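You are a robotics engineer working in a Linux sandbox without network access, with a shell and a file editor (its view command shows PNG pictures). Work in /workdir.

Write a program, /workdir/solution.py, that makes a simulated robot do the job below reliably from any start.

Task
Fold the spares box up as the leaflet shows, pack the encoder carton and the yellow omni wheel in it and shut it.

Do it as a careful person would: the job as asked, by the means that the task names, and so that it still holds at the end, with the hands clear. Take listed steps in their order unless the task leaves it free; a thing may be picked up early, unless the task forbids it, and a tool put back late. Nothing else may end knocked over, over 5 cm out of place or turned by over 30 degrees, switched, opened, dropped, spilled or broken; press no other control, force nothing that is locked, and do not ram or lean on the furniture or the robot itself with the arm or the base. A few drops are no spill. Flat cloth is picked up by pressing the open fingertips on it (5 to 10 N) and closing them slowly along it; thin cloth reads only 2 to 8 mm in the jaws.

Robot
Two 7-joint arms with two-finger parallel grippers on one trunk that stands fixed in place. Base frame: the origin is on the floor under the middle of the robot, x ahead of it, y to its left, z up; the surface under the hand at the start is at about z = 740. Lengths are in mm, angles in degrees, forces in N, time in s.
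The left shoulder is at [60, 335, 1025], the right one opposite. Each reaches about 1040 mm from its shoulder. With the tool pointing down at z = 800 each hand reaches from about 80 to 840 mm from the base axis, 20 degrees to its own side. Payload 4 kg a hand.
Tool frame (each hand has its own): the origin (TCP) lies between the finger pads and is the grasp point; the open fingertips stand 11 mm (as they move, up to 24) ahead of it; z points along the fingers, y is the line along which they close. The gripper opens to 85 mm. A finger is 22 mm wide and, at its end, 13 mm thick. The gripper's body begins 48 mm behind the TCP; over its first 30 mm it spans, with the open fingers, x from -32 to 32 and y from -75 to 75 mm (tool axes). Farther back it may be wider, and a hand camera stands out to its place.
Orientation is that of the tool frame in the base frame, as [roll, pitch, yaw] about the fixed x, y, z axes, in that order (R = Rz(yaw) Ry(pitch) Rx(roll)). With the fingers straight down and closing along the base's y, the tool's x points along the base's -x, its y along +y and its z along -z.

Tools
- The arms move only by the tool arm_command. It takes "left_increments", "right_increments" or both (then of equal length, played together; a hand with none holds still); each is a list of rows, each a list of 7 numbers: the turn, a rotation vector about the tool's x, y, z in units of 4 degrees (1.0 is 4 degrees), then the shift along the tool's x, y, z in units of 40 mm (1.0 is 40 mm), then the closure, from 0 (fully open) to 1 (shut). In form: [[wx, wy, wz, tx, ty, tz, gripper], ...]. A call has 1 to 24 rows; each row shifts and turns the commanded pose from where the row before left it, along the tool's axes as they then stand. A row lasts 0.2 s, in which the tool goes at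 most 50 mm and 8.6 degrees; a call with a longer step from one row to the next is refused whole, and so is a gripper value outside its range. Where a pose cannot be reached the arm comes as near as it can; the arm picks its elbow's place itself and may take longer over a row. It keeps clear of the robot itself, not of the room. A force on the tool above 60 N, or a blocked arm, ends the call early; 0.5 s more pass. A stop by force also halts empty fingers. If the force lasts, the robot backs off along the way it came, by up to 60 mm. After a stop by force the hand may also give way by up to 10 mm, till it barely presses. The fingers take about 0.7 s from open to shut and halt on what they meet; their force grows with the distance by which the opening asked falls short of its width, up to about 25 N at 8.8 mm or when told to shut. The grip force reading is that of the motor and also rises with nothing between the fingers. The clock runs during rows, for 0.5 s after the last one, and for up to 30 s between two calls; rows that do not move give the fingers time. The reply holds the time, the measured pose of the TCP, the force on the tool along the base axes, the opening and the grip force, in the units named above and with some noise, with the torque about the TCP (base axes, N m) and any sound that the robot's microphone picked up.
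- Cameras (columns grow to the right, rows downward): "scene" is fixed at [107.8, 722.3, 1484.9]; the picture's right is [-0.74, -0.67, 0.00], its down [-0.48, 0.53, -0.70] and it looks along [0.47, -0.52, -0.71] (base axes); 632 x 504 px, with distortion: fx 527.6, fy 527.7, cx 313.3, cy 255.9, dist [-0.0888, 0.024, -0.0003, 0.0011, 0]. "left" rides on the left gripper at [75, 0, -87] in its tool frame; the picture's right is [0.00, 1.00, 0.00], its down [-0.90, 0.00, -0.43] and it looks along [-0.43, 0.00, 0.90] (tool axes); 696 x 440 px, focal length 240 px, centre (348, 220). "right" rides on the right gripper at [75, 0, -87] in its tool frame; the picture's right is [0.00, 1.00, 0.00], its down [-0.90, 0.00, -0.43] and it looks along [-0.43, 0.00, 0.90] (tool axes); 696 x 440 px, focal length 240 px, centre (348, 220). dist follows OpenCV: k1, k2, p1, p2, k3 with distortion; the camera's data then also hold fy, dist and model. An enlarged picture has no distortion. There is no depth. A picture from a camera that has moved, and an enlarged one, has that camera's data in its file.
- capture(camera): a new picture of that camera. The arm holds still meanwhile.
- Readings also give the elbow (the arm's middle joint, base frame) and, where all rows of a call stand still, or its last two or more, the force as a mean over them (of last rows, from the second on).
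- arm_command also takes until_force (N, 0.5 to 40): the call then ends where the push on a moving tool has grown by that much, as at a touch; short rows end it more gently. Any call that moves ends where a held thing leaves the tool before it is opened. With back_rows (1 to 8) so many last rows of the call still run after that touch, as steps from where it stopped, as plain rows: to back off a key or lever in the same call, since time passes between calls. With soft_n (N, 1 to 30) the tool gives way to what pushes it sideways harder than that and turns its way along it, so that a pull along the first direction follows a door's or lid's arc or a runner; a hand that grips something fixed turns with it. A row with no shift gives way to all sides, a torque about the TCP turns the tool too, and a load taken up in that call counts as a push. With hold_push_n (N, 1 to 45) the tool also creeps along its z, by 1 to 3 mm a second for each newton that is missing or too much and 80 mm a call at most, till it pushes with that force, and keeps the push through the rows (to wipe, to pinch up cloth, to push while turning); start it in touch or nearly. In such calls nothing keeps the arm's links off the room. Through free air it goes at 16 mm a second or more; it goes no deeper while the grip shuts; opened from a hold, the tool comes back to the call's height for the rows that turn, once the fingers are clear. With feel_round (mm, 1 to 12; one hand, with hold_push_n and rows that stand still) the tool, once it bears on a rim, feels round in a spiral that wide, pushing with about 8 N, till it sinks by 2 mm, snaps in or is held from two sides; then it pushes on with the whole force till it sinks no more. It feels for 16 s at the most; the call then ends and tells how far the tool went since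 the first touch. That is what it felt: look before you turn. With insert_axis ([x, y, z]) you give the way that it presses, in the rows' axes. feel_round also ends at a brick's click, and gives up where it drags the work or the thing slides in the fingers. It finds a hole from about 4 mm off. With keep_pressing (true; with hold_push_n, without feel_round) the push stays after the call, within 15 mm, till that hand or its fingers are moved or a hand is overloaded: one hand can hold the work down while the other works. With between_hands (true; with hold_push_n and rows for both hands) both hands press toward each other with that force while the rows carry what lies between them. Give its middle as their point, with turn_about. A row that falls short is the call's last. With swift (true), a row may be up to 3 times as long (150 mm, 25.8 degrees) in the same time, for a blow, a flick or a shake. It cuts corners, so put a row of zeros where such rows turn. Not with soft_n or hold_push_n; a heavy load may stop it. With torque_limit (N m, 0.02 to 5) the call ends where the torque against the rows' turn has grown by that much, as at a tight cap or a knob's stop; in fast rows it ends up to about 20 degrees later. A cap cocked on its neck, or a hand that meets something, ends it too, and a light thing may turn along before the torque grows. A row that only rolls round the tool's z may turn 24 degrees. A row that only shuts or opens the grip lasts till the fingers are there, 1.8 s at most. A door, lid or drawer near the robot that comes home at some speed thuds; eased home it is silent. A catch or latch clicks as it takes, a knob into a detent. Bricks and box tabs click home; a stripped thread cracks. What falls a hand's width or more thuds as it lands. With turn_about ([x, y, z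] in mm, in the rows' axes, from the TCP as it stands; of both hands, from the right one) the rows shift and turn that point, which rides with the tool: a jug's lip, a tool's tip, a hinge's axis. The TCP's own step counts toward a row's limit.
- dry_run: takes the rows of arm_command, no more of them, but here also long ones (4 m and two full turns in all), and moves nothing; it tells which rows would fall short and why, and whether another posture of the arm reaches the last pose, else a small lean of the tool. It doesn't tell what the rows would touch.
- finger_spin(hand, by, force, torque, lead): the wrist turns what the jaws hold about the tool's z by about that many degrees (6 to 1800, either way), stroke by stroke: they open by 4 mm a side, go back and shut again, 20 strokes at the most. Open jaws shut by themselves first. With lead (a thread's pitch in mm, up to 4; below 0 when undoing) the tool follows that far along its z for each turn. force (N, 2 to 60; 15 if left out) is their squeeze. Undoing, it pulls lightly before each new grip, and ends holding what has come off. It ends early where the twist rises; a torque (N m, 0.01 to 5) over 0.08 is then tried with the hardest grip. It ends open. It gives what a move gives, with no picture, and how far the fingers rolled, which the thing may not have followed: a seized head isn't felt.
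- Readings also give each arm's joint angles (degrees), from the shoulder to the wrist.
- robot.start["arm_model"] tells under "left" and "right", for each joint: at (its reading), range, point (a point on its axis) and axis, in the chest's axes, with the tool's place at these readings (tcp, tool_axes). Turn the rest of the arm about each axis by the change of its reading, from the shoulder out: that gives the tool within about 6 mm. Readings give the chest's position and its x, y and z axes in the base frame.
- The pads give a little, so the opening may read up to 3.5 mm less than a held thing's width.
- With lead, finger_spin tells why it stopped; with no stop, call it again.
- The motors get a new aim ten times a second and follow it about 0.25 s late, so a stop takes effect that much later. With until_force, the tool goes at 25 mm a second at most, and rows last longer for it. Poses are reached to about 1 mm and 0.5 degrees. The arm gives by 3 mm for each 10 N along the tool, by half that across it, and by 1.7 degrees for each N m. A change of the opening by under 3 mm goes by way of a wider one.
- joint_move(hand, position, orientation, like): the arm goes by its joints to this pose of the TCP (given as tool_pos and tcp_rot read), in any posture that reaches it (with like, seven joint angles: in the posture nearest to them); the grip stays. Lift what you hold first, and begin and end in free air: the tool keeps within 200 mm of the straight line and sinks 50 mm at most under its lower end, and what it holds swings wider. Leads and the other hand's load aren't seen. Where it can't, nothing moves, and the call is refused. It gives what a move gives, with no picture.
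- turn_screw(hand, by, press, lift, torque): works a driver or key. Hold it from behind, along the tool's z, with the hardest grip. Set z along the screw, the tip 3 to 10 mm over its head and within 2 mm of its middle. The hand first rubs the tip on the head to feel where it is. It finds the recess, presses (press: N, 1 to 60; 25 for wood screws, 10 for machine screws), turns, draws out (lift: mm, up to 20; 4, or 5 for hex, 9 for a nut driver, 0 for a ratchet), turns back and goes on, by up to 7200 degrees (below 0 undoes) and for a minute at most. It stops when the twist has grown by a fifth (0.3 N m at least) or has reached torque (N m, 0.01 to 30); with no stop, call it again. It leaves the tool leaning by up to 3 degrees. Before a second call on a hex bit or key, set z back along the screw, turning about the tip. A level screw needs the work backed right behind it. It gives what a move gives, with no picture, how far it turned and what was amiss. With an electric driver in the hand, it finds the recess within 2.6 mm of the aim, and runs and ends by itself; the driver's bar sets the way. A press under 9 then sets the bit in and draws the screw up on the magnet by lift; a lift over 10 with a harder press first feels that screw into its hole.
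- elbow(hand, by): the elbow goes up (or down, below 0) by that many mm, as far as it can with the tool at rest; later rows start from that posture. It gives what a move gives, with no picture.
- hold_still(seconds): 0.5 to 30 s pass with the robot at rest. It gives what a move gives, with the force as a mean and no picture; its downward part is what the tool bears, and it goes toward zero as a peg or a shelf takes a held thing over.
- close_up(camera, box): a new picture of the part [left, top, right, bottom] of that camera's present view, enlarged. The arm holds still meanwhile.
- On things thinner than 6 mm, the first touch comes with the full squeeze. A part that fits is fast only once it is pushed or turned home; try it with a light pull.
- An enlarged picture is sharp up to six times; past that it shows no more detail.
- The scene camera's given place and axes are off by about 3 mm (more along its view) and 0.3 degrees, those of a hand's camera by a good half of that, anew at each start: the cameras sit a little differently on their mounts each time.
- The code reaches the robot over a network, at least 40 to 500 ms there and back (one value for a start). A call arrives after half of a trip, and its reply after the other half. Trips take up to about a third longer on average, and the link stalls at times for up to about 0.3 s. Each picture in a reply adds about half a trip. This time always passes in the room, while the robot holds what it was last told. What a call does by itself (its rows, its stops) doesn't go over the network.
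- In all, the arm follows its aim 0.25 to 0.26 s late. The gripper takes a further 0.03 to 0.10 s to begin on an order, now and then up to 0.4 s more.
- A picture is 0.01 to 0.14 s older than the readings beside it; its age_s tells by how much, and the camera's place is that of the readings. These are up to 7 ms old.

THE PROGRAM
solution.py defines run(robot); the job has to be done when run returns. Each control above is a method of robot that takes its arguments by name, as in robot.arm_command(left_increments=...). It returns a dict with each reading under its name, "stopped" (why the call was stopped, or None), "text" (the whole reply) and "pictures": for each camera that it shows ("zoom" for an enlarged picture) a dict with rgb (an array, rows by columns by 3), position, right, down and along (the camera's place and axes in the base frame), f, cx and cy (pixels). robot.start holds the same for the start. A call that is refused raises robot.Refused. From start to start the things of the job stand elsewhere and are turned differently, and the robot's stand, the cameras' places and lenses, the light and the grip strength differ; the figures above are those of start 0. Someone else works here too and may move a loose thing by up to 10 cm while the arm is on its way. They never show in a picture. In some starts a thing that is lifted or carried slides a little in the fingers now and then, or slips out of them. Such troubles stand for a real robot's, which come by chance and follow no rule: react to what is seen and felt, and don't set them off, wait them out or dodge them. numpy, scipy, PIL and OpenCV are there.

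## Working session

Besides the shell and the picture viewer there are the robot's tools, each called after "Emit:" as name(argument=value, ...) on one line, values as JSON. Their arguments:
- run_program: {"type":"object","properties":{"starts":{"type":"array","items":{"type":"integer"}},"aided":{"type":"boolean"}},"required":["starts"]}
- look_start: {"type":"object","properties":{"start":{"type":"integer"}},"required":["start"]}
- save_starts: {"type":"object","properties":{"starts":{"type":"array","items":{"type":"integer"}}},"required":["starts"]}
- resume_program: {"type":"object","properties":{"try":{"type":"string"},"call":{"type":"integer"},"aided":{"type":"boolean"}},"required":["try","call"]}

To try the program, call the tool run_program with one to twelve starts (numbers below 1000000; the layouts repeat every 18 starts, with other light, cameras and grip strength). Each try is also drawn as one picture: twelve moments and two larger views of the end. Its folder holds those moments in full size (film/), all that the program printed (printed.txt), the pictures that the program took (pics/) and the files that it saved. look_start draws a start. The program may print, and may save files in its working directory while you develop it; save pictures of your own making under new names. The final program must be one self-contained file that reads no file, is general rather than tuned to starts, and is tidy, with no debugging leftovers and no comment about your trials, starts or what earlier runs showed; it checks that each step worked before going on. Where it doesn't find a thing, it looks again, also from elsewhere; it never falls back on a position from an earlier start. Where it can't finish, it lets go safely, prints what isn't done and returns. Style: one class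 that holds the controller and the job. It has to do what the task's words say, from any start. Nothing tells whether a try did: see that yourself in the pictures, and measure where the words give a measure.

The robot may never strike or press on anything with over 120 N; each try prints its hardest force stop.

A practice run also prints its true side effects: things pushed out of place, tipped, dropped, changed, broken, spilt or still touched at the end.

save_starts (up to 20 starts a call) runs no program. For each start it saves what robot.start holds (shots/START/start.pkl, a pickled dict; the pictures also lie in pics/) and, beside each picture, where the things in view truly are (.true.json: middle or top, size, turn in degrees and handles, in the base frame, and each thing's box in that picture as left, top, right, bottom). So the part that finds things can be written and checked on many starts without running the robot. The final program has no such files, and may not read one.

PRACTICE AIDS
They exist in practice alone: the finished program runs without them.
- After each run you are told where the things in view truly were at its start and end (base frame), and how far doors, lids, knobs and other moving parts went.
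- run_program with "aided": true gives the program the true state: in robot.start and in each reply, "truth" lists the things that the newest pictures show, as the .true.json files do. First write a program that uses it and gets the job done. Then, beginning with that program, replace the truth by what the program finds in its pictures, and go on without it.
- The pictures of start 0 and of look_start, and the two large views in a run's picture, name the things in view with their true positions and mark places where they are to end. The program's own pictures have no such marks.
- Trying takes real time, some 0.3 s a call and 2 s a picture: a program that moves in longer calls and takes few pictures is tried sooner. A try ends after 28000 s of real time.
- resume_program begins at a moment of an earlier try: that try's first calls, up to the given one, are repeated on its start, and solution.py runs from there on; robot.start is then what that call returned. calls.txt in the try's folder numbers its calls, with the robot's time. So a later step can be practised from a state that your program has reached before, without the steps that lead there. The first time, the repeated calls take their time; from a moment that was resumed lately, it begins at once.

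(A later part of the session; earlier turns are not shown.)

Emit:
run_program(starts=[0,7,15], aided=true)

```text
start 0: the program ran to its end; ended at 484 s after 220 calls; force stops 1, the hardest at 64 N; side effects: none; picture: runs/042_start0/film.png
truly, at the start (base frame, mm): spares box middle [445.0, 248.0, 741.0], turned -153.0 degrees; encoder carton middle [499.0, 479.0, 749.0], turned -24.0 degrees; spares box inside top [446.0, 246.0, 743.0], turned -153.0 degrees; yellow omni wheel middle [499.0, -100.0, 748.0], turned -42.0 degrees; spares box right lid wing middle [434.0, 64.0, 741.0], turned to 0.0 degrees (shut 90.0, open 0.0); spares box right back ear middle [388.0, 129.0, 741.0], turned to 0.0 degrees (shut 90.0, open 0.0); spares box left front ear middle [501.0, 369.0, 741.0], turned to -0.0 degrees (shut 90.0, open 0.0); spares box lid middle [516.0, 110.0, 741.0], turned to -0.0 degrees (shut 90.0, open 0.0); spares box lid flap middle [549.0, 47.0, 741.0], turned to 0.0 degrees (shut 90.0, open 0.0); spares box right side middle [352.0, 200.0, 741.0], turned to -0.0 degrees (shut 90.0, open 0.0); spares box back wall middle [482.0, 176.0, 741.0], turned to -0.0 degrees (shut 90.0, open 0.0); spares box inner wall middle [384.0, 367.0, 741.0], turned to 0.0 degrees (shut 90.0, open 0.0); spares box wall top middle [396.0, 343.0, 741.0], turned to -0.0 degrees (shut 90.0, open 0.0); spares box left side middle [539.0, 296.0, 741.0], turned to -0.0 degrees (shut 90.0, open 0.0); orange ball middle [488.0, -210.0, 765.0], turned 71.0 degrees; spares box front wall middle [408.0, 319.0, 741.0], turned to -0.0 degrees (shut 90.0, open 0.0)
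truly, at the end (base frame, mm): spares box middle [491.0, 62.0, 741.0], turned -1.0 degrees; encoder carton middle [499.0, 479.0, 749.0], turned -24.0 degrees; spares box inside top [492.0, 63.0, 743.0], turned -1.0 degrees; yellow omni wheel middle [621.0, -187.0, 748.0], turned -42.0 degrees; spares box lid flap middle [494.0, 287.0, 742.0], turned to -0.0 degrees (shut 90.0, open 0.0); orange ball middle [488.0, -210.0, 765.0], turned 71.0 degrees; spares box left lid wing middle [400.0, 221.0, 742.0], turned to 0.0 degrees (shut 90.0, open 0.0); spares box lid middle [494.0, 217.0, 742.0], turned to -0.1 degrees (shut 90.0, open 0.0); ball dish middle [488.0, -210.0, 749.0], turned -112.0 degrees; spares box right lid wing middle [587.0, 218.0, 742.0], turned to 0.1 degrees (shut 90.0, open 0.0); spares box back wall middle [493.0, 142.0, 742.0], turned to 0.1 degrees (shut 90.0, open 0.0); spares box left back ear middle [438.0, 118.0, 764.0], turned to 84.1 degrees (shut 90.0, open 0.0); spares box right back ear middle [550.0, 123.0, 767.0], turned to 70.8 degrees (shut 90.0, open 0.0)
truly, parts that move: spares box right lid wing turns from 90 (shut) to 0 (open) degrees: 0 at the start, 0 to 0.2 on the way, 0.1 at the end; spares box right back ear turns from 90 (shut) to 0 (open) degrees: 0 at the start, -29.2 to 155.7 on the way, 70.8 at the end; spares box left front ear turns from 90 (shut) to 0 (open) degrees: -0 at the start, -68.6 to 153.1 on the way, 87.5 at the end; spares box lid turns from 90 (shut) to 0 (open) degrees: -0 at the start, -0.3 to -0 on the way, -0.1 at the end; spares box lid flap turns from 90 (shut) to 0 (open) degrees: 0 at the start, 0 to 0 on the way, -0 at the end; spares box right side turns from 90 (shut) to 0 (open) degrees: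 -0 at the start, -0 to 147.1 on the way, 86.1 at the end; spares box back wall turns from 90 (shut) to 0 (open) degrees: -0 at the start, -0.1 to 0.5 on the way, 0.1 at the end; spares box inner wall turns from 90 (shut) to 0 (open) degrees: 0 at the start, 0 to 24.5 on the way, 10.3 at the end
Stopped: stopped in row 6 (right hand): the force on the tool passed its limit at 64 N (the readings are from after the stop); the commanded pose is now the measured one. Not done: locking the front wall, folding the wings and the flap, raising the back wall, packing the carton, packing the wheel, shutting the box.

start 7: the program ran to its end; ended at 468 s after 199 calls; force stops 0; side effects: none; picture: runs/042_start7/film.png
truly, at the start (base frame, mm): spares box middle [655.0, 59.0, 741.0], turned 56.0 degrees; encoder carton middle [481.0, 332.0, 749.0], turned -78.0 degrees; spares box inside top [654.0, 60.0, 743.0], turned 56.0 degrees; yellow omni wheel middle [442.0, -59.0, 748.0], turned -113.0 degrees; spares box right lid wing middle [577.0, 225.0, 741.0], turned to 0.0 degrees (shut 90.0, open 0.0); spares box right back ear middle [648.0, 190.0, 741.0], turned to 0.0 degrees (shut 90.0, open 0.0); spares box lid flap middle [468.0, 185.0, 741.0], turned to 0.0 degrees (shut 90.0, open 0.0); spares box lid middle [527.0, 145.0, 741.0], turned to -0.0 degrees (shut 90.0, open 0.0); spares box back wall middle [589.0, 104.0, 741.0], turned to -0.0 degrees (shut 90.0, open 0.0); spares box right side middle [714.0, 146.0, 741.0], turned to -0.0 degrees (shut 90.0, open 0.0); spares box left lid wing middle [472.0, 69.0, 741.0], turned to 0.0 degrees (shut 90.0, open 0.0); spares box left back ear middle [531.0, 16.0, 741.0], turned to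 0.0 degrees (shut 90.0, open 0.0); spares box left side middle [597.0, -28.0, 741.0], turned to -0.0 degrees (shut 90.0, open 0.0); orange ball middle [631.0, -234.0, 765.0], turned 126.0 degrees; spares box right front ear middle [782.0, 100.0, 741.0], turned to -0.0 degrees (shut 90.0, open 0.0); spares box left front ear middle [665.0, -74.0, 741.0], turned to -0.0 degrees (shut 90.0, open 0.0)
truly, at the end (base frame, mm): spares box middle [481.0, -23.0, 741.0], turned -2.0 degrees; encoder carton middle [481.0, 332.0, 749.0], turned -78.0 degrees; spares box inside top [481.0, -21.0, 743.0], turned -2.0 degrees; yellow omni wheel middle [526.0, -308.0, 748.0], turned -113.0 degrees; spares box lid flap middle [488.0, 203.0, 741.0], turned to 0.0 degrees (shut 90.0, open 0.0); ball dish middle [631.0, -234.0, 749.0], turned -57.0 degrees; spares box left lid wing middle [392.0, 138.0, 742.0], turned to 0.1 degrees (shut 90.0, open 0.0); spares box lid middle [486.0, 132.0, 742.0], turned to -0.0 degrees (shut 90.0, open 0.0); spares box wall top middle [478.0, -124.0, 755.0], turned to 102.3 degrees (shut 90.0, open 0.0); spares box inner wall middle [478.0, -99.0, 754.0], turned to 74.4 degrees (shut 90.0, open 0.0); spares box front wall middle [478.0, -102.0, 746.0], turned to 12.0 degrees (shut 90.0, open 0.0); spares box right lid wing middle [580.0, 132.0, 742.0], turned to 0.1 degrees (shut 90.0, open 0.0); spares box left front ear middle [418.0, -73.0, 773.0], turned to 91.4 degrees (shut 90.0, open 0.0)
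truly, parts that move: spares box right lid wing turns from 90 (shut) to 0 (open) degrees: 0 at the start, 0 to 0.1 on the way, 0.1 at the end; spares box right back ear turns from 90 (shut) to 0 (open) degrees: 0 at the start, -28.6 to 155 on the way, 84.9 at the end; spares box lid flap turns from 90 (shut) to 0 (open) degrees: 0 at the start, 0 to 0 on the way, 0 at the end; spares box lid turns from 90 (shut) to 0 (open) degrees: -0 at the start, -0.3 to 0.7 on the way, -0 at the end; spares box back wall turns from 90 (shut) to 0 (open) degrees: -0 at the start, -0.1 to 12.9 on the way, 0 at the end; spares box right side turns from 90 (shut) to 0 (open) degrees: -0 at the start, -0 to 146.9 on the way, 70.3 at the end; spares box left lid wing turns from 90 (shut) to 0 (open) degrees: 0 at the start, 0 to 0.1 on the way, 0.1 at the end; spares box left back ear turns from 90 (shut) to 0 (open) degrees: 0 at the start, -66 to 159.5 on the way, 87.1 at the end
Stopped: it does not stay as it should. Not done: locking the front wall, folding the wings and the flap, raising the back wall, packing the carton, packing the wheel, shutting the box.

start 15: the program ran to its end; ended at 231 s after 104 calls; force stops 0; side effects: none; picture: runs/042_start15/film.png
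truly, at the start (base frame, mm): spares box middle [464.0, -99.0, 741.0], turned 180.0 degrees; encoder carton middle [416.0, 211.0, 749.0], turned 123.0 degrees; spares box inside top [464.0, -101.0, 743.0], turned 180.0 degrees; yellow omni wheel middle [292.0, -497.0, 748.0], turned 161.0 degrees; spares box left front ear middle [569.0, -17.0, 741.0], turned to -0.0 degrees (shut 90.0, open 0.0); spares box inner wall middle [464.0, 34.0, 741.0], turned to 0.0 degrees (shut 90.0, open 0.0); spares box wall top middle [464.0, 8.0, 741.0], turned to -0.0 degrees (shut 90.0, open 0.0); spares box front wall middle [464.0, -19.0, 741.0], turned to -0.0 degrees (shut 90.0, open 0.0); spares box left side middle [569.0, -99.0, 741.0], turned to -0.0 degrees (shut 90.0, open 0.0); leaflet middle [787.0, -97.0, 873.0], turned -88.0 degrees; spares box right front ear middle [359.0, -17.0, 741.0], turned to -0.0 degrees (shut 90.0, open 0.0); spares box left back ear middle [569.0, -179.0, 741.0], turned to 0.0 degrees (shut 90.0, open 0.0); spares box right side middle [359.0, -99.0, 741.0], turned to -0.0 degrees (shut 90.0, open 0.0); spares box back wall middle [464.0, -179.0, 741.0], turned to -0.0 degrees (shut 90.0, open 0.0); orange ball middle [456.0, -405.0, 765.0], turned 106.0 degrees; spares box right back ear middle [359.0, -179.0, 741.0], turned to 0.0 degrees (shut 90.0, open 0.0)
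truly, at the end (base frame, mm): spares box middle [474.0, -42.0, 742.0], turned 176.0 degrees; encoder carton middle [416.0, 211.0, 749.0], turned 123.0 degrees; spares box inside top [474.0, -44.0, 743.0], turned 176.0 degrees; yellow omni wheel middle [292.0, -497.0, 748.0], turned 161.0 degrees; orange ball middle [456.0, -405.0, 765.0], turned 106.0 degrees; ball dish middle [456.0, -405.0, 749.0], turned -77.0 degrees; spares box lid flap middle [460.0, -267.0, 741.0], turned to 0.0 degrees (shut 90.0, open 0.0); spares box lid middle [465.0, -197.0, 742.0], turned to -0.0 degrees (shut 90.0, open 0.0); spares box right lid wing middle [371.0, -194.0, 742.0], turned to 0.0 degrees (shut 90.0, open 0.0); spares box left lid wing middle [558.0, -205.0, 742.0], turned to 0.0 degrees (shut 90.0, open 0.0); spares box right back ear middle [371.0, -112.0, 762.0], turned to -30.8 degrees (shut 90.0, open 0.0); spares box back wall middle [469.0, -122.0, 742.0], turned to 0.0 degrees (shut 90.0, open 0.0); spares box left back ear middle [530.0, -101.0, 769.0], turned to 85.9 degrees (shut 90.0, open 0.0)
truly, parts that move: spares box left front ear turns from 90 (shut) to 0 (open) degrees: -0 at the start, -31.2 to 150.8 on the way, 81.9 at the end; spares box inner wall turns from 90 (shut) to 0 (open) degrees: 0 at the start, 0 to 0 on the way, -0 at the end; spares box wall top turns from 90 (shut) to 0 (open) degrees: -0 at the start, -0 to 0.6 on the way, 0.6 at the end; spares box front wall turns from 90 (shut) to 0 (open) degrees: -0 at the start, -0.1 to 0.3 on the way, -0 at the end; spares box left side turns from 90 (shut) to 0 (open) degrees: -0 at the start, -0 to 147.5 on the way, 80.5 at the end; spares box right front ear turns from 90 (shut) to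 0 (open) degrees: -0 at the start, -60.6 to 151.7 on the way, 65.4 at the end; spares box left back ear turns from 90 (shut) to 0 (open) degrees: 0 at the start, -31.1 to 157.5 on the way, 85.9 at the end; spares box right side turns from 90 (shut) to 0 (open) degrees: -0 at the start, -0 to 155.3 on the way, 80.4 at the end
Stopped: out of reach. Not done: folding the ears in, locking the front wall, folding the wings and the flap, raising the back wall, packing the carton, packing the wheel, shutting the box.
```

```bash
cd /workdir && wc -l dev/main.py dev/hook.py && sed -n 1,420p dev/main.py
```

```text
 1174 dev/main.py
   67 dev/hook.py
 1241 total
"""Folds the spares box, packs the encoder carton and the omni wheel in it and shuts it.

Lengths are in mm, angles in degrees, forces in N. The box frame has its origin on the table under
the middle of the floor panel; v points to the lid, u across it and away from the robot, z up.
"""
import re
from itertools import product

import cv2
import numpy as np
from scipy import ndimage
from scipy.spatial.transform import Rotation

SIDE = {'left': 1, 'right': -1}
STAY = (None, None, None)
OPEN = 85.0
CARD = 3.0
CAMERA_OUT = 75.0
POSE = ['x', 'y', 'heading']
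CELL = 5.0
MAP_X, MAP_Y = np.arange(50, 1050, CELL), np.arange(-850, 850, CELL)
CELLS = np.stack(np.meshgrid(MAP_X, MAP_Y, indexing='ij'), axis=-1)

# length, width, and the two heights between which a thing has its full outline
CARTON, WHEEL = 'encoder carton', 'omni wheel'
GOODS = {CARTON: (66, 40, 1, 18), WHEEL: (56, 56, 8, 14)}


def cs(angle):
    return np.array([np.cos(np.radians(angle)), np.sin(np.radians(angle))])


def wrap(angle, period=360):
    return (angle + period / 2) % period - period / 2


def mirrored(half):
    return half + [(-u, v) for u, v in half[::-1]]


def blank_panels():
    """The flat blank as name: (parent, point on the hinge, azimuth from the hinge outward, outline)."""
    panels = {
        'floor': (None, (0, 0), 0, mirrored([(81.5, -56.5), (81.5, 56.5)])),
        'front': ('floor', (0, -56.5), -90, mirrored([(82.5, -103.5), (82.5, -56.5)])),
        'top': ('front', (0, -103.5), -90, mirrored([(79, -110.4), (82.5, -103.5)])),
        'inner': ('top', (0, -110.4), -90, mirrored([(76, -157.8), (79, -110.4)])),
        'back': ('floor', (0, 56.5), 90, mirrored([(81.5, 56.5), (81.5, 103.5)])),
        'lid': ('back', (0, 103.5), 90, mirrored([(77.5, 103.5), (77.5, 206.5)])),
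        'flap': ('lid', (0, 206.5), 90, mirrored([(72, 206.5), (60, 245)])),
    }
    for su in (1, -1):
        side = [(81.5, -53.3), (128.5, -53.3), (128.5, 53.3), (81.5, 53.3)]
        wing = [(77, 110), (83, 111), (93, 117), (101, 125), (116, 152), (116, 184), (77, 198.5)]
        panels['side', su] = ('floor', (su * 81.5, 0), 90 - 90 * su, np.array(side) * (su, 1))
        panels['wing', su] = ('lid', (su * 77, 0), 90 - 90 * su, np.array(wing) * (su, 1))
        for sv, end in ((-1, 113.5), (1, 107)):
            ear = [(84.5, 53.3), (126.5, 53.3), (126.5, end - 20), (116.5, end), (84.5, end)]
            panels['ear', su, sv] = (('side', su), (0, sv * 53.3), 90 * sv, np.array(ear) * (su, sv))
    return panels


def cut_edges(name):
    """The edges of a panel that are no hinge, as (corner, next corner, outward normal)."""
    outline = np.array(PANELS[name][3], float)
    hinges = [(at, cs(az)) for key, (parent, at, az, _) in PANELS.items() if parent and name in (key, parent)]
    edges = []
    for i, a in enumerate(outline):
        j = (i + 1) % len(outline)
        middle, along = (a + outline[j]) / 2, outline[j] - a
        normal = np.array([along[1], -along[0]]) / np.hypot(*along)
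        if all(abs((middle - at) @ out) > 1 for at, out in hinges):
            edges.append((i, j, normal * np.sign(normal @ (middle - outline.mean(0)))))
    return edges


def rim(corners, count):
    """Points spread along a closed outline."""
    ring = np.array(corners + corners[:1], float)
    run = np.r_[0, np.cumsum(np.hypot(*np.diff(ring, axis=0).T))]
    return np.column_stack([np.interp(np.linspace(0, run[-1], count), run, axis) for axis in ring.T])


PANELS = blank_panels()
CUT_EDGES = {name: cut_edges(name) for name in PANELS}
LOCKED = {'front': 89.4, 'top': 81, 'inner': 98, ('side', 1): 89.7, ('side', -1): 89.7,
          ('ear', 1, -1): 89.6, ('ear', -1, -1): 89.6}
MOUNT = {(hand, k): 2.0 if k < 3 else 0.2 for hand in SIDE for k in range(6)}
# the state of box and cameras, and about how much of each part moves the picture by a pixel
PER_PIXEL = {'x': 0.7, 'y': 0.7, 'heading': 0.3, **dict.fromkeys(PANELS, 1.6),
             **{(hand, k): 0.8 if k < 3 else 0.2 for hand, k in MOUNT}}
BLANK_RIM = rim(mirrored([(76, -159), (80, -114), (118, -114), (128, -90), (128, 88), (116, 108), (116, 184),
                          (76, 202), (60, 245)]), 80)
# what blank and fingers cover during the folding
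WORK_RIM = rim(mirrored([(25, -190), (80, -162), (150, -108), (150, 190), (62, 248), (20, 278)]), 80)
WORK_AREA = np.concatenate([WORK_RIM, 0.7 * WORK_RIM[::2], 0.35 * WORK_RIM[::4]])


def fingers_down(azimuth):
    """Tool axes with the fingers straight down and the camera at that azimuth."""
    x, z = np.array([*cs(azimuth), 0]), np.array([0, 0, -1.0])
    return np.column_stack([x, np.cross(z, x), z])


def leaning(lean, azimuth):
    """Tool axes with the hand's body leaning toward `lean` by as many degrees as that vector is long."""
    return Rotation.from_rotvec([-lean[1], lean[0], 0], degrees=True).as_matrix() @ fingers_down(azimuth)


def lean_and_azimuth(axes, hand):
    """The inverse of leaning(); the azimuth is counted inside the range of that hand's wrist."""
    body = -axes[:, 2]
    lean = body[:2] / max(np.hypot(*body[:2]), 1e-9) * np.degrees(np.arccos(np.clip(body[2], -1, 1)))
    x = Rotation.from_rotvec([lean[1], -lean[0], 0], degrees=True).apply(axes[:, 0])
    middle = -37 * SIDE[hand]
    return np.array([*lean, middle + wrap(np.degrees(np.arctan2(x[1], x[0])) - middle)])


def tip_ahead(width):
    """How far the fingertips stand ahead of the TCP at an opening."""
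    return np.sqrt(57.15 ** 2 - (width / 2 - 5.2) ** 2) - 32.2


def placed(points, poses):
    """Points of the flat blank on the table, for poses [..., (x, y, heading)]."""
    poses = np.asarray(poses, float)[..., None, :]
    c, s = cs(poses[..., 2])
    u, v = np.asarray(points, float).T
    return np.stack([poses[..., 0] + u * s + v * c, poses[..., 1] - u * c + v * s], axis=-1)


def lookup(field, points):
    """The values of a table map at points [..., (x, y)]."""
    index = np.rint((np.asarray(points) - CELLS[0, 0]) / CELL).astype(int)
    return field[index[..., 0].clip(0, len(MAP_X) - 1), index[..., 1].clip(0, len(MAP_Y) - 1)]


def footprint(points):
    """The map cells inside the convex hull of some points."""
    mask = np.zeros(CELLS.shape[:2], np.uint8)
    index = np.rint((np.reshape(points, (-1, 2)) - CELLS[0, 0]) / CELL).astype(np.int32)
    return cv2.fillConvexPoly(mask, cv2.convexHull(index[:, ::-1].copy()), 1) > 0


def clearance(taken):
    """Each map cell's distance from the taken cells; below zero inside them."""
    return CELL * (ndimage.distance_transform_edt(~taken) - ndimage.distance_transform_edt(taken))


class Trouble(Exception):
    """A step did not go as planned."""


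class BoxPacker:
    def __init__(self, robot):
        self.robot = robot
        self.readings = dict(robot.start)
        self.aim = {}
        for hand in SIDE:
            self.take_aim(hand, OPEN)
        self.table = 740.0
        self.table_colour = {}
        self.goods = {}
        self.carrying = False
        self.flip = 1
        self.front_hand = self.lid_hand = None
        self.bent = []
        self.held = None
        self.clicks = 0
        self.clear_z = 110
        self.on_top = self.room = None
        self.state = dict.fromkeys(PER_PIXEL, 0.0)

    # ------------------------------------------------------------------ arms

    def call(self, tool, **arguments):
        reply = getattr(self.robot, tool)(**arguments)
        self.readings.update(reply)
        self.clicks += reply['text'].count('click')
        return reply

    def measured(self, hand):
        axes = Rotation.from_euler('xyz', self.readings[hand + '_tcp_rot'], degrees=True).as_matrix()
        return np.array(self.readings[hand + '_tool_pos'], float), axes

    def take_aim(self, hand, width=None):
        self.aim[hand] = (*self.measured(hand), self.aim[hand][2] if width is None else width)

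    def spread(self, hand, way, step):
        """Fills a way of (position, axes, opening) with poses one row apart; None keeps what was."""
        position, axes, width = self.aim[hand]
        turn = lean_and_azimuth(axes, hand)
        path = []
        for goal, goal_axes, goal_width in way:
            goal = position if goal is None else goal
            goal_turn = turn if goal_axes is None else lean_and_azimuth(goal_axes, hand)
            width = width if goal_width is None else goal_width
            rows = max(1, np.linalg.norm(goal - position) / step, np.linalg.norm(goal_turn - turn) / 7.6)
            for t in np.linspace(0, 1, int(np.ceil(rows - 1e-6)) + 1)[1:]:
                between = turn + t * (goal_turn - turn)
                path.append((position + t * (goal - position), leaning(between[:2], between[2]), width))
            position, turn = goal, goal_turn
        return path

    def rows(self, hand, path):
        position, axes, _ = self.aim[hand]
        rows = []
        for goal, goal_axes, width in path:
            turn = Rotation.from_matrix(axes.T @ goal_axes).as_rotvec(degrees=True)
            rows.append([float(x) for x in (*turn / 4, *axes.T @ (goal - position) / 40,
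                                            np.clip(1 - width / OPEN, 0, 1))])
            position, axes = goal, goal_axes
        return rows

    def move_both(self, ways, step=40, **options):
        """Takes each hand along its way, at most `step` mm a row, and returns the last reply."""
        paths = {hand: self.spread(hand, way, step) for hand, way in ways.items()}
        count = max(map(len, paths.values()))
        paths = {hand: path + path[-1:] * (count - len(path)) for hand, path in paths.items()}
        for first in range(0, count, 24):
            parts = {hand: path[first:first + 24] for hand, path in paths.items()}
            rows = {hand + '_increments': self.rows(hand, part) for hand, part in parts.items()}
            reply = self.call('arm_command', **rows, **options)
            self.aim.update({hand: part[-1] for hand, part in parts.items()})
            why = reply['stopped'] or ('out of reach' if 'out of reach' in reply['text'] else None)
            if why is None:
                continue
            for hand in paths:
                self.take_aim(hand)
            if 'left the tool' in why and not self.carrying:
                # lifting half-open fingers off the card can read as a lost grip
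                row = re.search(r'in row (\d+)', reply['text'])
                done = first + (int(row.group(1)) if row else 1)
                return self.move_both({hand: path[done:] or path[-1:] for hand, path in paths.items()},
                                      step, **options)
            if 'until_force' in options and reply['stopped'] and 'left the tool' not in why:
                break
            raise Trouble(why)
        return reply

    def move(self, hand, way, step=40, **options):
        return self.move_both({hand: way}, step, **options)

    def upright(self, x, y, z, azimuth, width=OPEN):
        """The pose with the fingers straight down and their tips z over the table at (x, y)."""
        return np.array([x, y, self.table + z + tip_ahead(width)]), fingers_down(azimuth), width

    def raised(self, hand, z):
        """The hand's pose, lifted so that its TCP is at least z over the table."""
        position, axes, width = self.aim[hand]
        return np.array([*position[:2], max(position[2], self.table + z)]), axes, width

    def rise(self, hand, z=None):
        z = z or self.clear_z
        if self.aim[hand][0][2] < self.table + z - 2:
            self.move(hand, [self.raised(hand, z)])
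            self.take_aim(hand)

    def stand_aside(self, hand):
        self.rise(hand, 190)
        self.move(hand, [self.upright(420, SIDE[hand] * 470, 230, SIDE[hand] * 90)])

    def press(self, hand, pose_at, z, push):
        """Sets the fingers down on a face z over the table and presses with about that force."""
        self.move(hand, [pose_at(z + 87), pose_at(z + 7)])
        depth = push / 2.4
        for _ in range(4):
            self.move(hand, [pose_at(z - depth), STAY, STAY], 8)
            missing = push - self.readings[hand + '_mean force'][2]
            if missing < 0.15 * push:
                return
            depth += missing / 2.2
        raise Trouble('the fingers found nothing to press on')

    # ------------------------------------------------------------- box frame

    def box_frame(self, state=None):
        state = state or self.state
        c, s = cs(state['heading'])
        axes = np.array([[self.flip * s, c, 0], [-self.flip * c, s, 0], [0, 0, 1]])
        return np.array([state['x'], state['y'], self.table]), axes

    def box_pose(self):
        return np.array([self.state[key] for key in POSE])

    def in_box(self, xy):
        origin, axes = self.box_frame()
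        return axes[:2, :2].T @ (xy - origin[:2])

    def pose(self, tip, camera, lean=(0, 0), width=0, pad=None, x=0):
        """The hand's pose with a point of its fingertips at `tip`, all in the box frame.

        camera: the azimuth at which the hand camera stands out; lean: where the hand's body leans;
        pad: the azimuth of the finger whose inner edge is meant (else the middle between the fingers);
        x: the point's place across the finger, toward the camera.
        """
        origin, axes = self.box_frame()
        flat = axes[:2, :2]
        outward = flat @ cs(camera)
        tool = leaning(flat @ lean, np.degrees(np.arctan2(outward[1], outward[0])))
        y = 0 if pad is None else np.sign(tool[:2, 1] @ flat @ cs(pad)) * width / 2
        return origin + axes @ tip - tool @ (x, y, tip_ahead(width)), tool, width

    def pad_tip(self, hand, pad):
        """Where the inner edge of the fingertip at azimuth `pad` is, in the box frame."""
        origin, axes = self.box_frame()
        position, tool = self.measured(hand)
        width = self.readings[hand + '_width']
        y = np.sign(tool[:2, 1] @ axes[:2, :2] @ cs(pad)) * width / 2
        return axes.T @ (position + tool @ (0, y, tip_ahead(width)) - origin)

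    def force(self, hand):
        return self.box_frame()[1].T @ self.readings[hand + '_mean force']

    # ---------------------------------------------------------------- seeing

    def shoot(self, hand):
        """A picture of the hand's camera, with its colours as log ratios to the table's."""
        view = dict(self.call('capture', camera=hand)['pictures'][hand], hand=hand)
        level = np.log(cv2.GaussianBlur(view['rgb'].astype(np.float32), (0, 0), 0.7) + 2)
        colour = np.dstack([level[..., 0] - level[..., 2], level[..., 0] - level[..., 1], level[..., 0]])
        if hand not in self.table_colour:
            middle = (abs(CELLS[..., 0] - 460) < 150) & (abs(CELLS[..., 1]) < 550)
            seen = self.on_table(view, colour, np.nan)[middle]
            seen = seen[seen[:, 2] > np.nanpercentile(seen[:, 2], 90) - 0.4]
            self.table_colour[hand] = np.median(seen[seen[:, 0] < np.percentile(seen[:, 0], 10) + 0.15], axis=0)
        view['colour'] = colour - self.table_colour[hand]
        warm, red, light = view['colour'].transpose(2, 0, 1)
        view['brown'] = np.clip((warm - 0.1) / 0.3, 0, 1)
        view[CARTON] = (red < -0.22) & (light > -2.2)
        view[WHEEL] = (warm > 0.78) & (red < 0.3 * warm) & (light > -1.0)
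        foreign = (light < -1.25 + 0.5 * (view['brown'] < 0.5) * (light < -0.95)) | view[CARTON] | (warm > 0.85)
        view['usable'] = (~ndimage.binary_dilation(foreign, iterations=2)).astype(np.float32)
        return view

    def camera(self, view, state=None):
        """The camera's place and axes, corrected for how it sits on its mount."""
        error = np.array([(state or self.state)[view['hand'], k] for k in range(6)])
        axes = np.column_stack([view['right'], view['down'], view['along']])
        return view['position'] + axes @ error[:3], axes @ Rotation.from_rotvec(error[3:], degrees=True).as_matrix()

    def project(self, view, points):
        position, axes = self.camera(view)
        local = (points - position) @ axes
        return local[..., :2] / np.maximum(local[..., 2:], 1) * view['f'] + (view['cx'] - 0.5, view['cy'] - 0.5)

    def back_project(self, view, pixels, z):
        position, axes = self.camera(view)
        rays = np.c_[(pixels + 0.5 - (view['cx'], view['cy'])) / view['f'], np.ones(len(pixels))] @ axes.T
        return position[:2] + rays[:, :2] * (self.table + z - position[2]) / np.minimum(rays[:, 2:], -1e-3)

    def on_table(self, view, image, outside=0):
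        """An image of that view, laid onto the table map."""
        pixels = self.project(view, np.dstack([CELLS, np.full(CELLS.shape[:2], self.table)])).astype(np.float32)
        return cv2.remap(image.astype(np.float32), pixels, None, cv2.INTER_NEAREST, borderValue=[outside] * 3)

    def faces(self, state, eye, axes):
        """The box's faces that look toward a camera, as (corners, normal, is brown) in its axes."""
        origin, box = self.box_frame(state)
        frames = {None: (axes.T @ box, axes.T @ (origin + (0, 0, CARD / 2) - eye))}
        for name, (parent, hinge, azimuth, outline) in PANELS.items():
            out, hinge = np.array([*cs(azimuth), 0]), np.array([*hinge, 0])
            fold = cv2.Rodrigues(np.array([out[1], -out[0], 0]) * np.radians(state[name]))[0]
            turn, shift = frames[parent]
            turn, shift = frames[name] = turn @ fold, shift + turn @ (hinge - fold @ hinge)
            middle, normal = outline @ turn[:, :2].T + shift, turn[:, 2]
            inside = normal @ middle[0] < 0
            near = normal * CARD / 2 * (1 if inside else -1)
            yield middle + near, normal, inside
            for i, j, outward in CUT_EDGES[name]:
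                outward = turn[:, :2] @ outward
                if outward @ middle[i] < 0:
                    yield middle[[i, j, j, i]] + np.outer([1, 1, -1, -1], near), outward, True

    def render(self, view, state, window, scale):
        """Where the view would show the card's brown, in a window (left, top, right, bottom)."""
        size = np.rint(np.subtract(window[2:], window[:2]) * scale).astype(int)
        brown, nearness = np.zeros((2, size[1], size[0]), np.float32)
        f, centre = view['f'] * scale, (np.array([view['cx'], view['cy']]) - window[:2]) * scale - 0.5
        xs, ys = (((np.arange(n) - c) / f).astype(np.float32) for n, c in zip(size, centre))
        for corners, normal, is_brown in self.faces(state, *self.camera(view, state)):
            depth = corners[:, 2]
            if depth.min() < 10:
                continue
            pixels = corners[:, :2] / depth[:, None] * f + centre
            low = np.clip(pixels.min(0), 0, size).astype(int)
            high = np.clip(pixels.max(0) + 2, 0, size).astype(int)
            if (high <= low).any():
                continue
            cut = np.s_[low[1]:high[1], low[0]:high[0]]
            mask = np.zeros(brown[cut].shape, np.uint8)
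            cv2.fillConvexPoly(mask, np.rint((pixels - low) * 16).astype(np.int32), 1, cv2.LINE_8, 4)
            a, b, c = (normal / (normal @ corners[0] or 1e-6)).tolist()
            near = np.clip(a * xs[cut[1]] + (b * ys[cut[0], None] + c), 1 / depth.max(), 1 / depth.min())
            front = (mask > 0) & (near > nearness[cut])
            np.copyto(nearness[cut], near, 'unsafe', front)
            brown[cut][front] = is_brown
        return brown

    def comparer(self, view, coarse):
        """A function that gives the differences between a state's look and the view, `coarse` px apart."""
        height, width = view['brown'].shape
        origin, axes = self.box_frame()
        reach = 150 + 12 * coarse
        corners = np.array(list(product((-reach, reach), (-reach - 20, reach + 110), (0, 60)))) @ axes.T + origin
        pixels = self.project(view, corners)
        low = np.clip(pixels.min(0), 0, (width - 40, height - 40)).astype(int)
        high = np.clip(pixels.max(0), low + 40, (width, height)).astype(int)
        size = tuple(np.rint((high - low) / coarse).astype(int))

        def shrunk(image):
            return cv2.resize(image, size, interpolation=cv2.INTER_AREA)

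        cut = np.s_[low[1]:high[1], low[0]:high[0]]
        seen, usable = shrunk(view['brown'][cut]), shrunk(view['usable'][cut]) ** 2

        def differences(state):
            drawn = shrunk(self.render(view, state, (*low, *high), min(2, 3 / coarse)))
            return cv2.GaussianBlur((drawn - seen) * usable, (0, 0), 0.8).ravel()
```

```bash
cd /workdir && cat dev/logs.sh && sh dev/logs.sh 042 | cut -c1-220 | head -150
```

```text
# logs.sh [run number] [grep -v pattern]
n=${1:-$(ls runs | tail -1 | cut -c1-3)}; date
for d in runs/${n}_*; do echo "## $d $(tail -1 $d/printed.txt | cut -c1-110)"; grep -vE "${2:-zzzz}" $d/log.txt | cut -c1-150; done
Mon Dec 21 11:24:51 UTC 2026
## runs/042_start0 Stopped: stopped in row 6 (right hand): the force on the tool passed its limit at 64 N (the readings are from 
== step 0 lay_out from call 0
10 plan [446.5 248.6 297.2] [378.2  29.3 373.6] [490.  50. 450.] 4.9
13 omni wheel [ 500.4 -100.2  163.    45. ] ([499.0, -100.0, 748.0], -42.0) [111.7 334.8]
24 omni wheel [ 623.3 -186.5   66.7   41.6] ([621.0, -187.0, 748.0], -42.0) [ 42.  467.8]
24 omni wheel [ 623.3 -186.5   66.7   41.6] ([621.0, -187.0, 748.0], -42.0) [ 42.  467.8]
24 plan [446.5 248.6 297.2] [378.2  29.3 373.6] [490.  50. 450.] 1.9
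27 56s flat [448.2 246.4 297.1] err [ 3.2 -1.6  0.1]
32 65s flat [406.1 180.4 328.4] err [3.1 1.4 0.4]
32 plan [406.1 180.4 328.4] [388.1 115.2 389.2] [490.  50. 450.] 1.9
35 70s flat [406.2 179.6 328.4] err [3.2 0.6 0.4]
41 79s flat [392.  152.4 353.5] err [ 2.   2.4 -0.5]
41 plan [392.  152.4 353.5] [411.  101.2 425.9] [490.  50. 450.] 1.9
44 89s flat [388.8 148.2 353.5] err [-1.2 -1.8 -0.5]
50 98s flat [393.3 128.4 377.2] err [-0.7 -2.6  0.2]
50 plan [393.3 128.4 377.2] [441.7  89.2 450. ] [490.  50. 450.] 1.9
53 102s flat [392.8 128.9 377.4] err [-1.2 -2.1  0.4]
59 112s flat [407.5 110.1 402.5] err [ 0.5 -1.9 -0.5]
59 plan [407.5 110.1 402.5] [448.7  80.1 426.2] [490.  50. 450.] 1.9
63 127s flat [408.4 111.7 402.5] err [ 1.4 -0.3 -0.5]
69 140s flat [455.9  58.1 435.9] err [ 0.9  0.1 -0.1]
69 plan [455.9  58.1 435.9] [473.   54.1 439.4] [490.  50. 450.] 1.9
72 145s flat [457.5  57.2 436.1] err [ 2.5 -0.8  0.1]
78 157s flat [490.8  55.2 450.6] err [ 2.8  0.2 -0.4]
78 plan [490.8  55.2 450.6] [490.4  52.6 450.3] [490.  50. 450.] 1.9
81 161s flat [490.3  55.5 450.7] err [ 2.3  0.5 -0.3]
87 173s flat [491.7  51.6 450.4] err [ 2.7 -0.4  0.4]
87 plan [491.7  51.6 450.4] [491.7  51.6 450.4] [491.7  51.6 450.4] 2.1
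93 183s cal [488.9  51.9 450.3] err [-0.1 -0.1  0.3]
    [ 0.2  0.7  2.2 -0.1 -0.1  0.   0.5 -1.8 -2.9  0.   0.1  0.3]
== step 1 fold_sides from call 93
105 218s look 0.03 [497.3  51.4 451.6] err [-0.7  0.4 -0.4] S-=93/92 E--=-37/-37 E-+=-52/-37
119 251s look 0.03 [493.4  50.1 450.6] err [-0.6  0.1 -0.4] E-+=-52/-37 S+=87/86 E+-=-14/-13 E++=-15/-13
== step 2 fold_ears from call 119
129 274s look 0.03 [494.6  51.1 450.7] err [ 0.6  1.1 -0.3] E-+=-47/-37 E+-=68/68
134 287s look 0.03 [495.4  51.1 450.9] err [ 1.4  1.1 -0.1] E--=82/84
144 312s look 0.02 [494.   50.4 450.8] err [-0.  -0.6 -0.2] E++=87/85
149 327s look 0.01 [495.3  50.3 450.9] err [ 1.3 -0.7 -0.1] E-+=86/86
== step 3 fold_front from call 149
156 349s look 0.03 [496.   48.6 450.2] err [-0.   0.6  0.2]
   !! 165 375.8 ['stopped in row 6 (right hand): the force on the tool passed its limit at 64 N (the readings are from after the stop); the commanded 
TROUBLE 165 roll_front stopped in row 6 (right hand): the force on the tool passed its limit at 64 N (the readings are from after the stop); the comma
RETRY roll_front () 1
175 392s look 0.03 [500.7  62.3 449.9] err [ 0.7  0.3 -0.1] inner=119/10
RETRY roll_front () 2
186 418s look 0.05 [500.5  61.  449.6] err [-0.5 -1.  -0.4] E++=92/84
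194 430s look 0.03 [501.2  62.1 449.9] err [ 0.2  0.1 -0.1] E-+=94/86 E++=93/75 front=14/14 top=6 inner=82/10
RETRY roll_front () 3
205 456s look 0.04 [502.5  59.9 450.6] err [ 2.5 -2.1  0.6] E++=93/72
213 468s look 0.04 [500.5  62.3 450. ] err [ 0.5  0.3 -0. ] E++=93/71 front=13/14 top=1 inner=88/10
cpu 41.569299464
## runs/042_start15 Stopped: out of reach. Not done: folding the ears in, locking the front wall, folding the wings and the flap, 
== step 0 lay_out from call 0
10 plan [ 465.2 -101.4  269.9] [467.6 -30.7 270. ] [470. -20. 270.] 0.2
13 33s flat [468.8 -99.7 269.7] err [ 4.8 -0.7 -0.3]
20 46s flat [474.5 -42.4 266.9] err [ 5.5 -0.4 -0.1]
20 plan [474.5 -42.4 266.9] [474.5 -42.4 266.9] [474.5 -42.4 266.9] 1.3
26 56s cal [470.6 -43.2 266.9] err [ 1.6 -1.2 -0.1]
    [ 1.3  0.7  2.3 -0.3 -0.  -0.   0.8 -0.  -0.8 -0.2  0.  -0.2]
== step 1 fold_sides from call 26
38 91s look 0.03 [477.8 -42.3 265.7] err [ 0.8 -0.3 -0.3] S-=91/90 E--=-30/-31 E-+=-53/-31
52 125s look 0.03 [474.6 -41.9 266.5] err [ 0.6 -0.9 -0.5] E-+=-55/-31 S+=87/86 E+-=-15/-14 E++=-16/-14
== step 2 fold_ears from call 52
61 148s look 0.02 [475.1 -43.6 266.6] err [ 1.1 -2.6 -0.4] E-+=-43/-31 E+-=80/82
66 162s look 0.03 [476.  -43.2 266.4] err [ 2.  -2.2 -0.6] E--=64/65
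75 185s look 0.02 [474.7 -42.7 266.5] err [ 0.7 -0.7  0.5] E++=88/86
   !! 76 191.2 ['right hand out of reach, approached as far as the arm can: row 6 (row 6: joint 4 at its end (1 is at the shoulder); short by 29.0 mm 
TROUBLE 76 fold_ear out of reach
RETRY fold_ear (-1, 1) 1
   !! 84 201.7 ['right hand out of reach, approached as far as the arm can: row 3 (row 3: joint 4 at its end (1 is at the shoulder); short by 19.0 mm 
TROUBLE 84 fold_ear out of reach
RETRY fold_ear (-1, 1) 2
   !! 93 213.4 ['right hand out of reach, approached as far as the arm can: row 3 (row 3: joint 4 at its end (1 is at the shoulder); short by 30.0 mm 
TROUBLE 93 fold_ear out of reach
cpu 22.893410696
## runs/042_start7 Stopped: it does not stay as it should. Not done: locking the front wall, folding the wings and the flap, rais
== step 0 lay_out from call 0
10 plan [657.1  57.8 146.2] [488.5   3.9 146.2] [440. -50.  90.] 2.7
13 omni wheel [441.8 -60.5 157.   45.8] ([442.0, -59.0, 748.0], -113.0) [-218.  113.]
   !! 19 54.9 ["stopped in row 1 (right hand): the force on the tool changed by as much as was asked; the commanded pose now lies on the row's line, a
24 omni wheel [ 525.8 -308.7   89.8   40.8] ([526.0, -308.0, 748.0], -113.0) [-377.5  -95. ]
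24 omni wheel [ 525.8 -308.7   89.8   40.8] ([526.0, -308.0, 748.0], -113.0) [-377.5  -95. ]
24 plan [657.1  57.8 146.2] [533.5  23.9 146.2] [470. -10.  90.] 0.0
27 69s flat [653.7  60.  146.1] err [-1.3  1.   0.1]
33 81s flat [535.5 -14.6 114.7] err [-1.5  1.4  0.7]
33 plan [535.5 -14.6 114.7] [502.8 -12.3  96.2] [470. -10.  90.] 0.0
36 85s flat [535.8 -14.6 114.6] err [-1.2  1.4  0.6]
42 98s flat [473.7 -21.7  88.1] err [-0.3  1.3  0.1]
42 plan [473.7 -21.7  88.1] [473.7 -21.7  88.1] [473.7 -21.7  88.1] 0.4
48 108s cal [473.4 -22.6  87.8] err [-0.6  0.4 -0.2]
    [-1.2 -1.6 -0.7 -0.1 -0.2  0.2  0.  -0.2 -0.7  0.   0.1  0.2]
== step 1 fold_sides from call 48
60 146s look 0.04 [479.6 -23.3  88.7] err [-1.4  0.7 -0.3] S-=91/92 E--=-35/-35 E-+=-32/-35
74 182s look 0.04 [476.4 -23.8  87.6] err [-0.6  0.2 -0.4] S+=88/86 E+-=-14/-13 E++=-15/-13
== step 2 fold_ears from call 74
84 207s look 0.02 [478.  -22.8  87.8] err [-0.   1.2 -0.2] E+-=64/65
89 221s look 0.03 [478.6 -23.4  87.9] err [ 0.6  0.6 -0.1] E--=67/69
99 246s look 0.02 [477.  -24.4  87.6] err [-1.  -0.4 -0.4] E++=87/85
104 260s look 0.02 [478.7 -24.4  87.9] err [ 0.7 -0.4 -0.1] E-+=89/88
== step 3 fold_front from call 104
113 283s look 0.04 [477.7 -24.4  87.7] err [-1.3  0.6 -0.3] E++=94/86
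127 321s look 0.04 [480.3 -31.   88.2] err [1.3 0.  0.2] E++=95/85
135 333s look 0.04 [480.1 -29.8  88.1] err [1.1 1.2 0.1] E++=96/85 front=90 top=79/54 inner=104/44
RETRY roll_front () 1
146 360s look 0.06 [494.2 -27.7  91.9] err [14.2 -4.7  3.9] E-+=60/87 E++=97/85
154 372s look 0.06 [497.3 -27.2  93. ] err [17.3 -4.2  5. ] E-+=50/87 E++=100/85 front=94/13 top=71 inner=107/74
RETRY roll_front () 2
165 400s look 0.05 [493.6 -27.3  91.9] err [12.6 -4.3  3.9] E-+=53/87 E++=100/85
173 412s look 0.06 [497.2 -27.2  92.9] err [16.2 -4.2  4.9] E-+=49/87 E++=102/85 front=94/11 top=71 inner=108/73
RETRY roll_front () 3
184 439s look 0.05 [491.4 -26.9  91.5] err [10.4 -3.9  3.5] E-+=55/87 E++=101/85
192 452s look 0.05 [491.6 -25.   91.5] err [10.6 -2.   3.5] E-+=56/87 E++=105/85 front=86/12 top=92 inner=92/74
cpu 41.702836679
```

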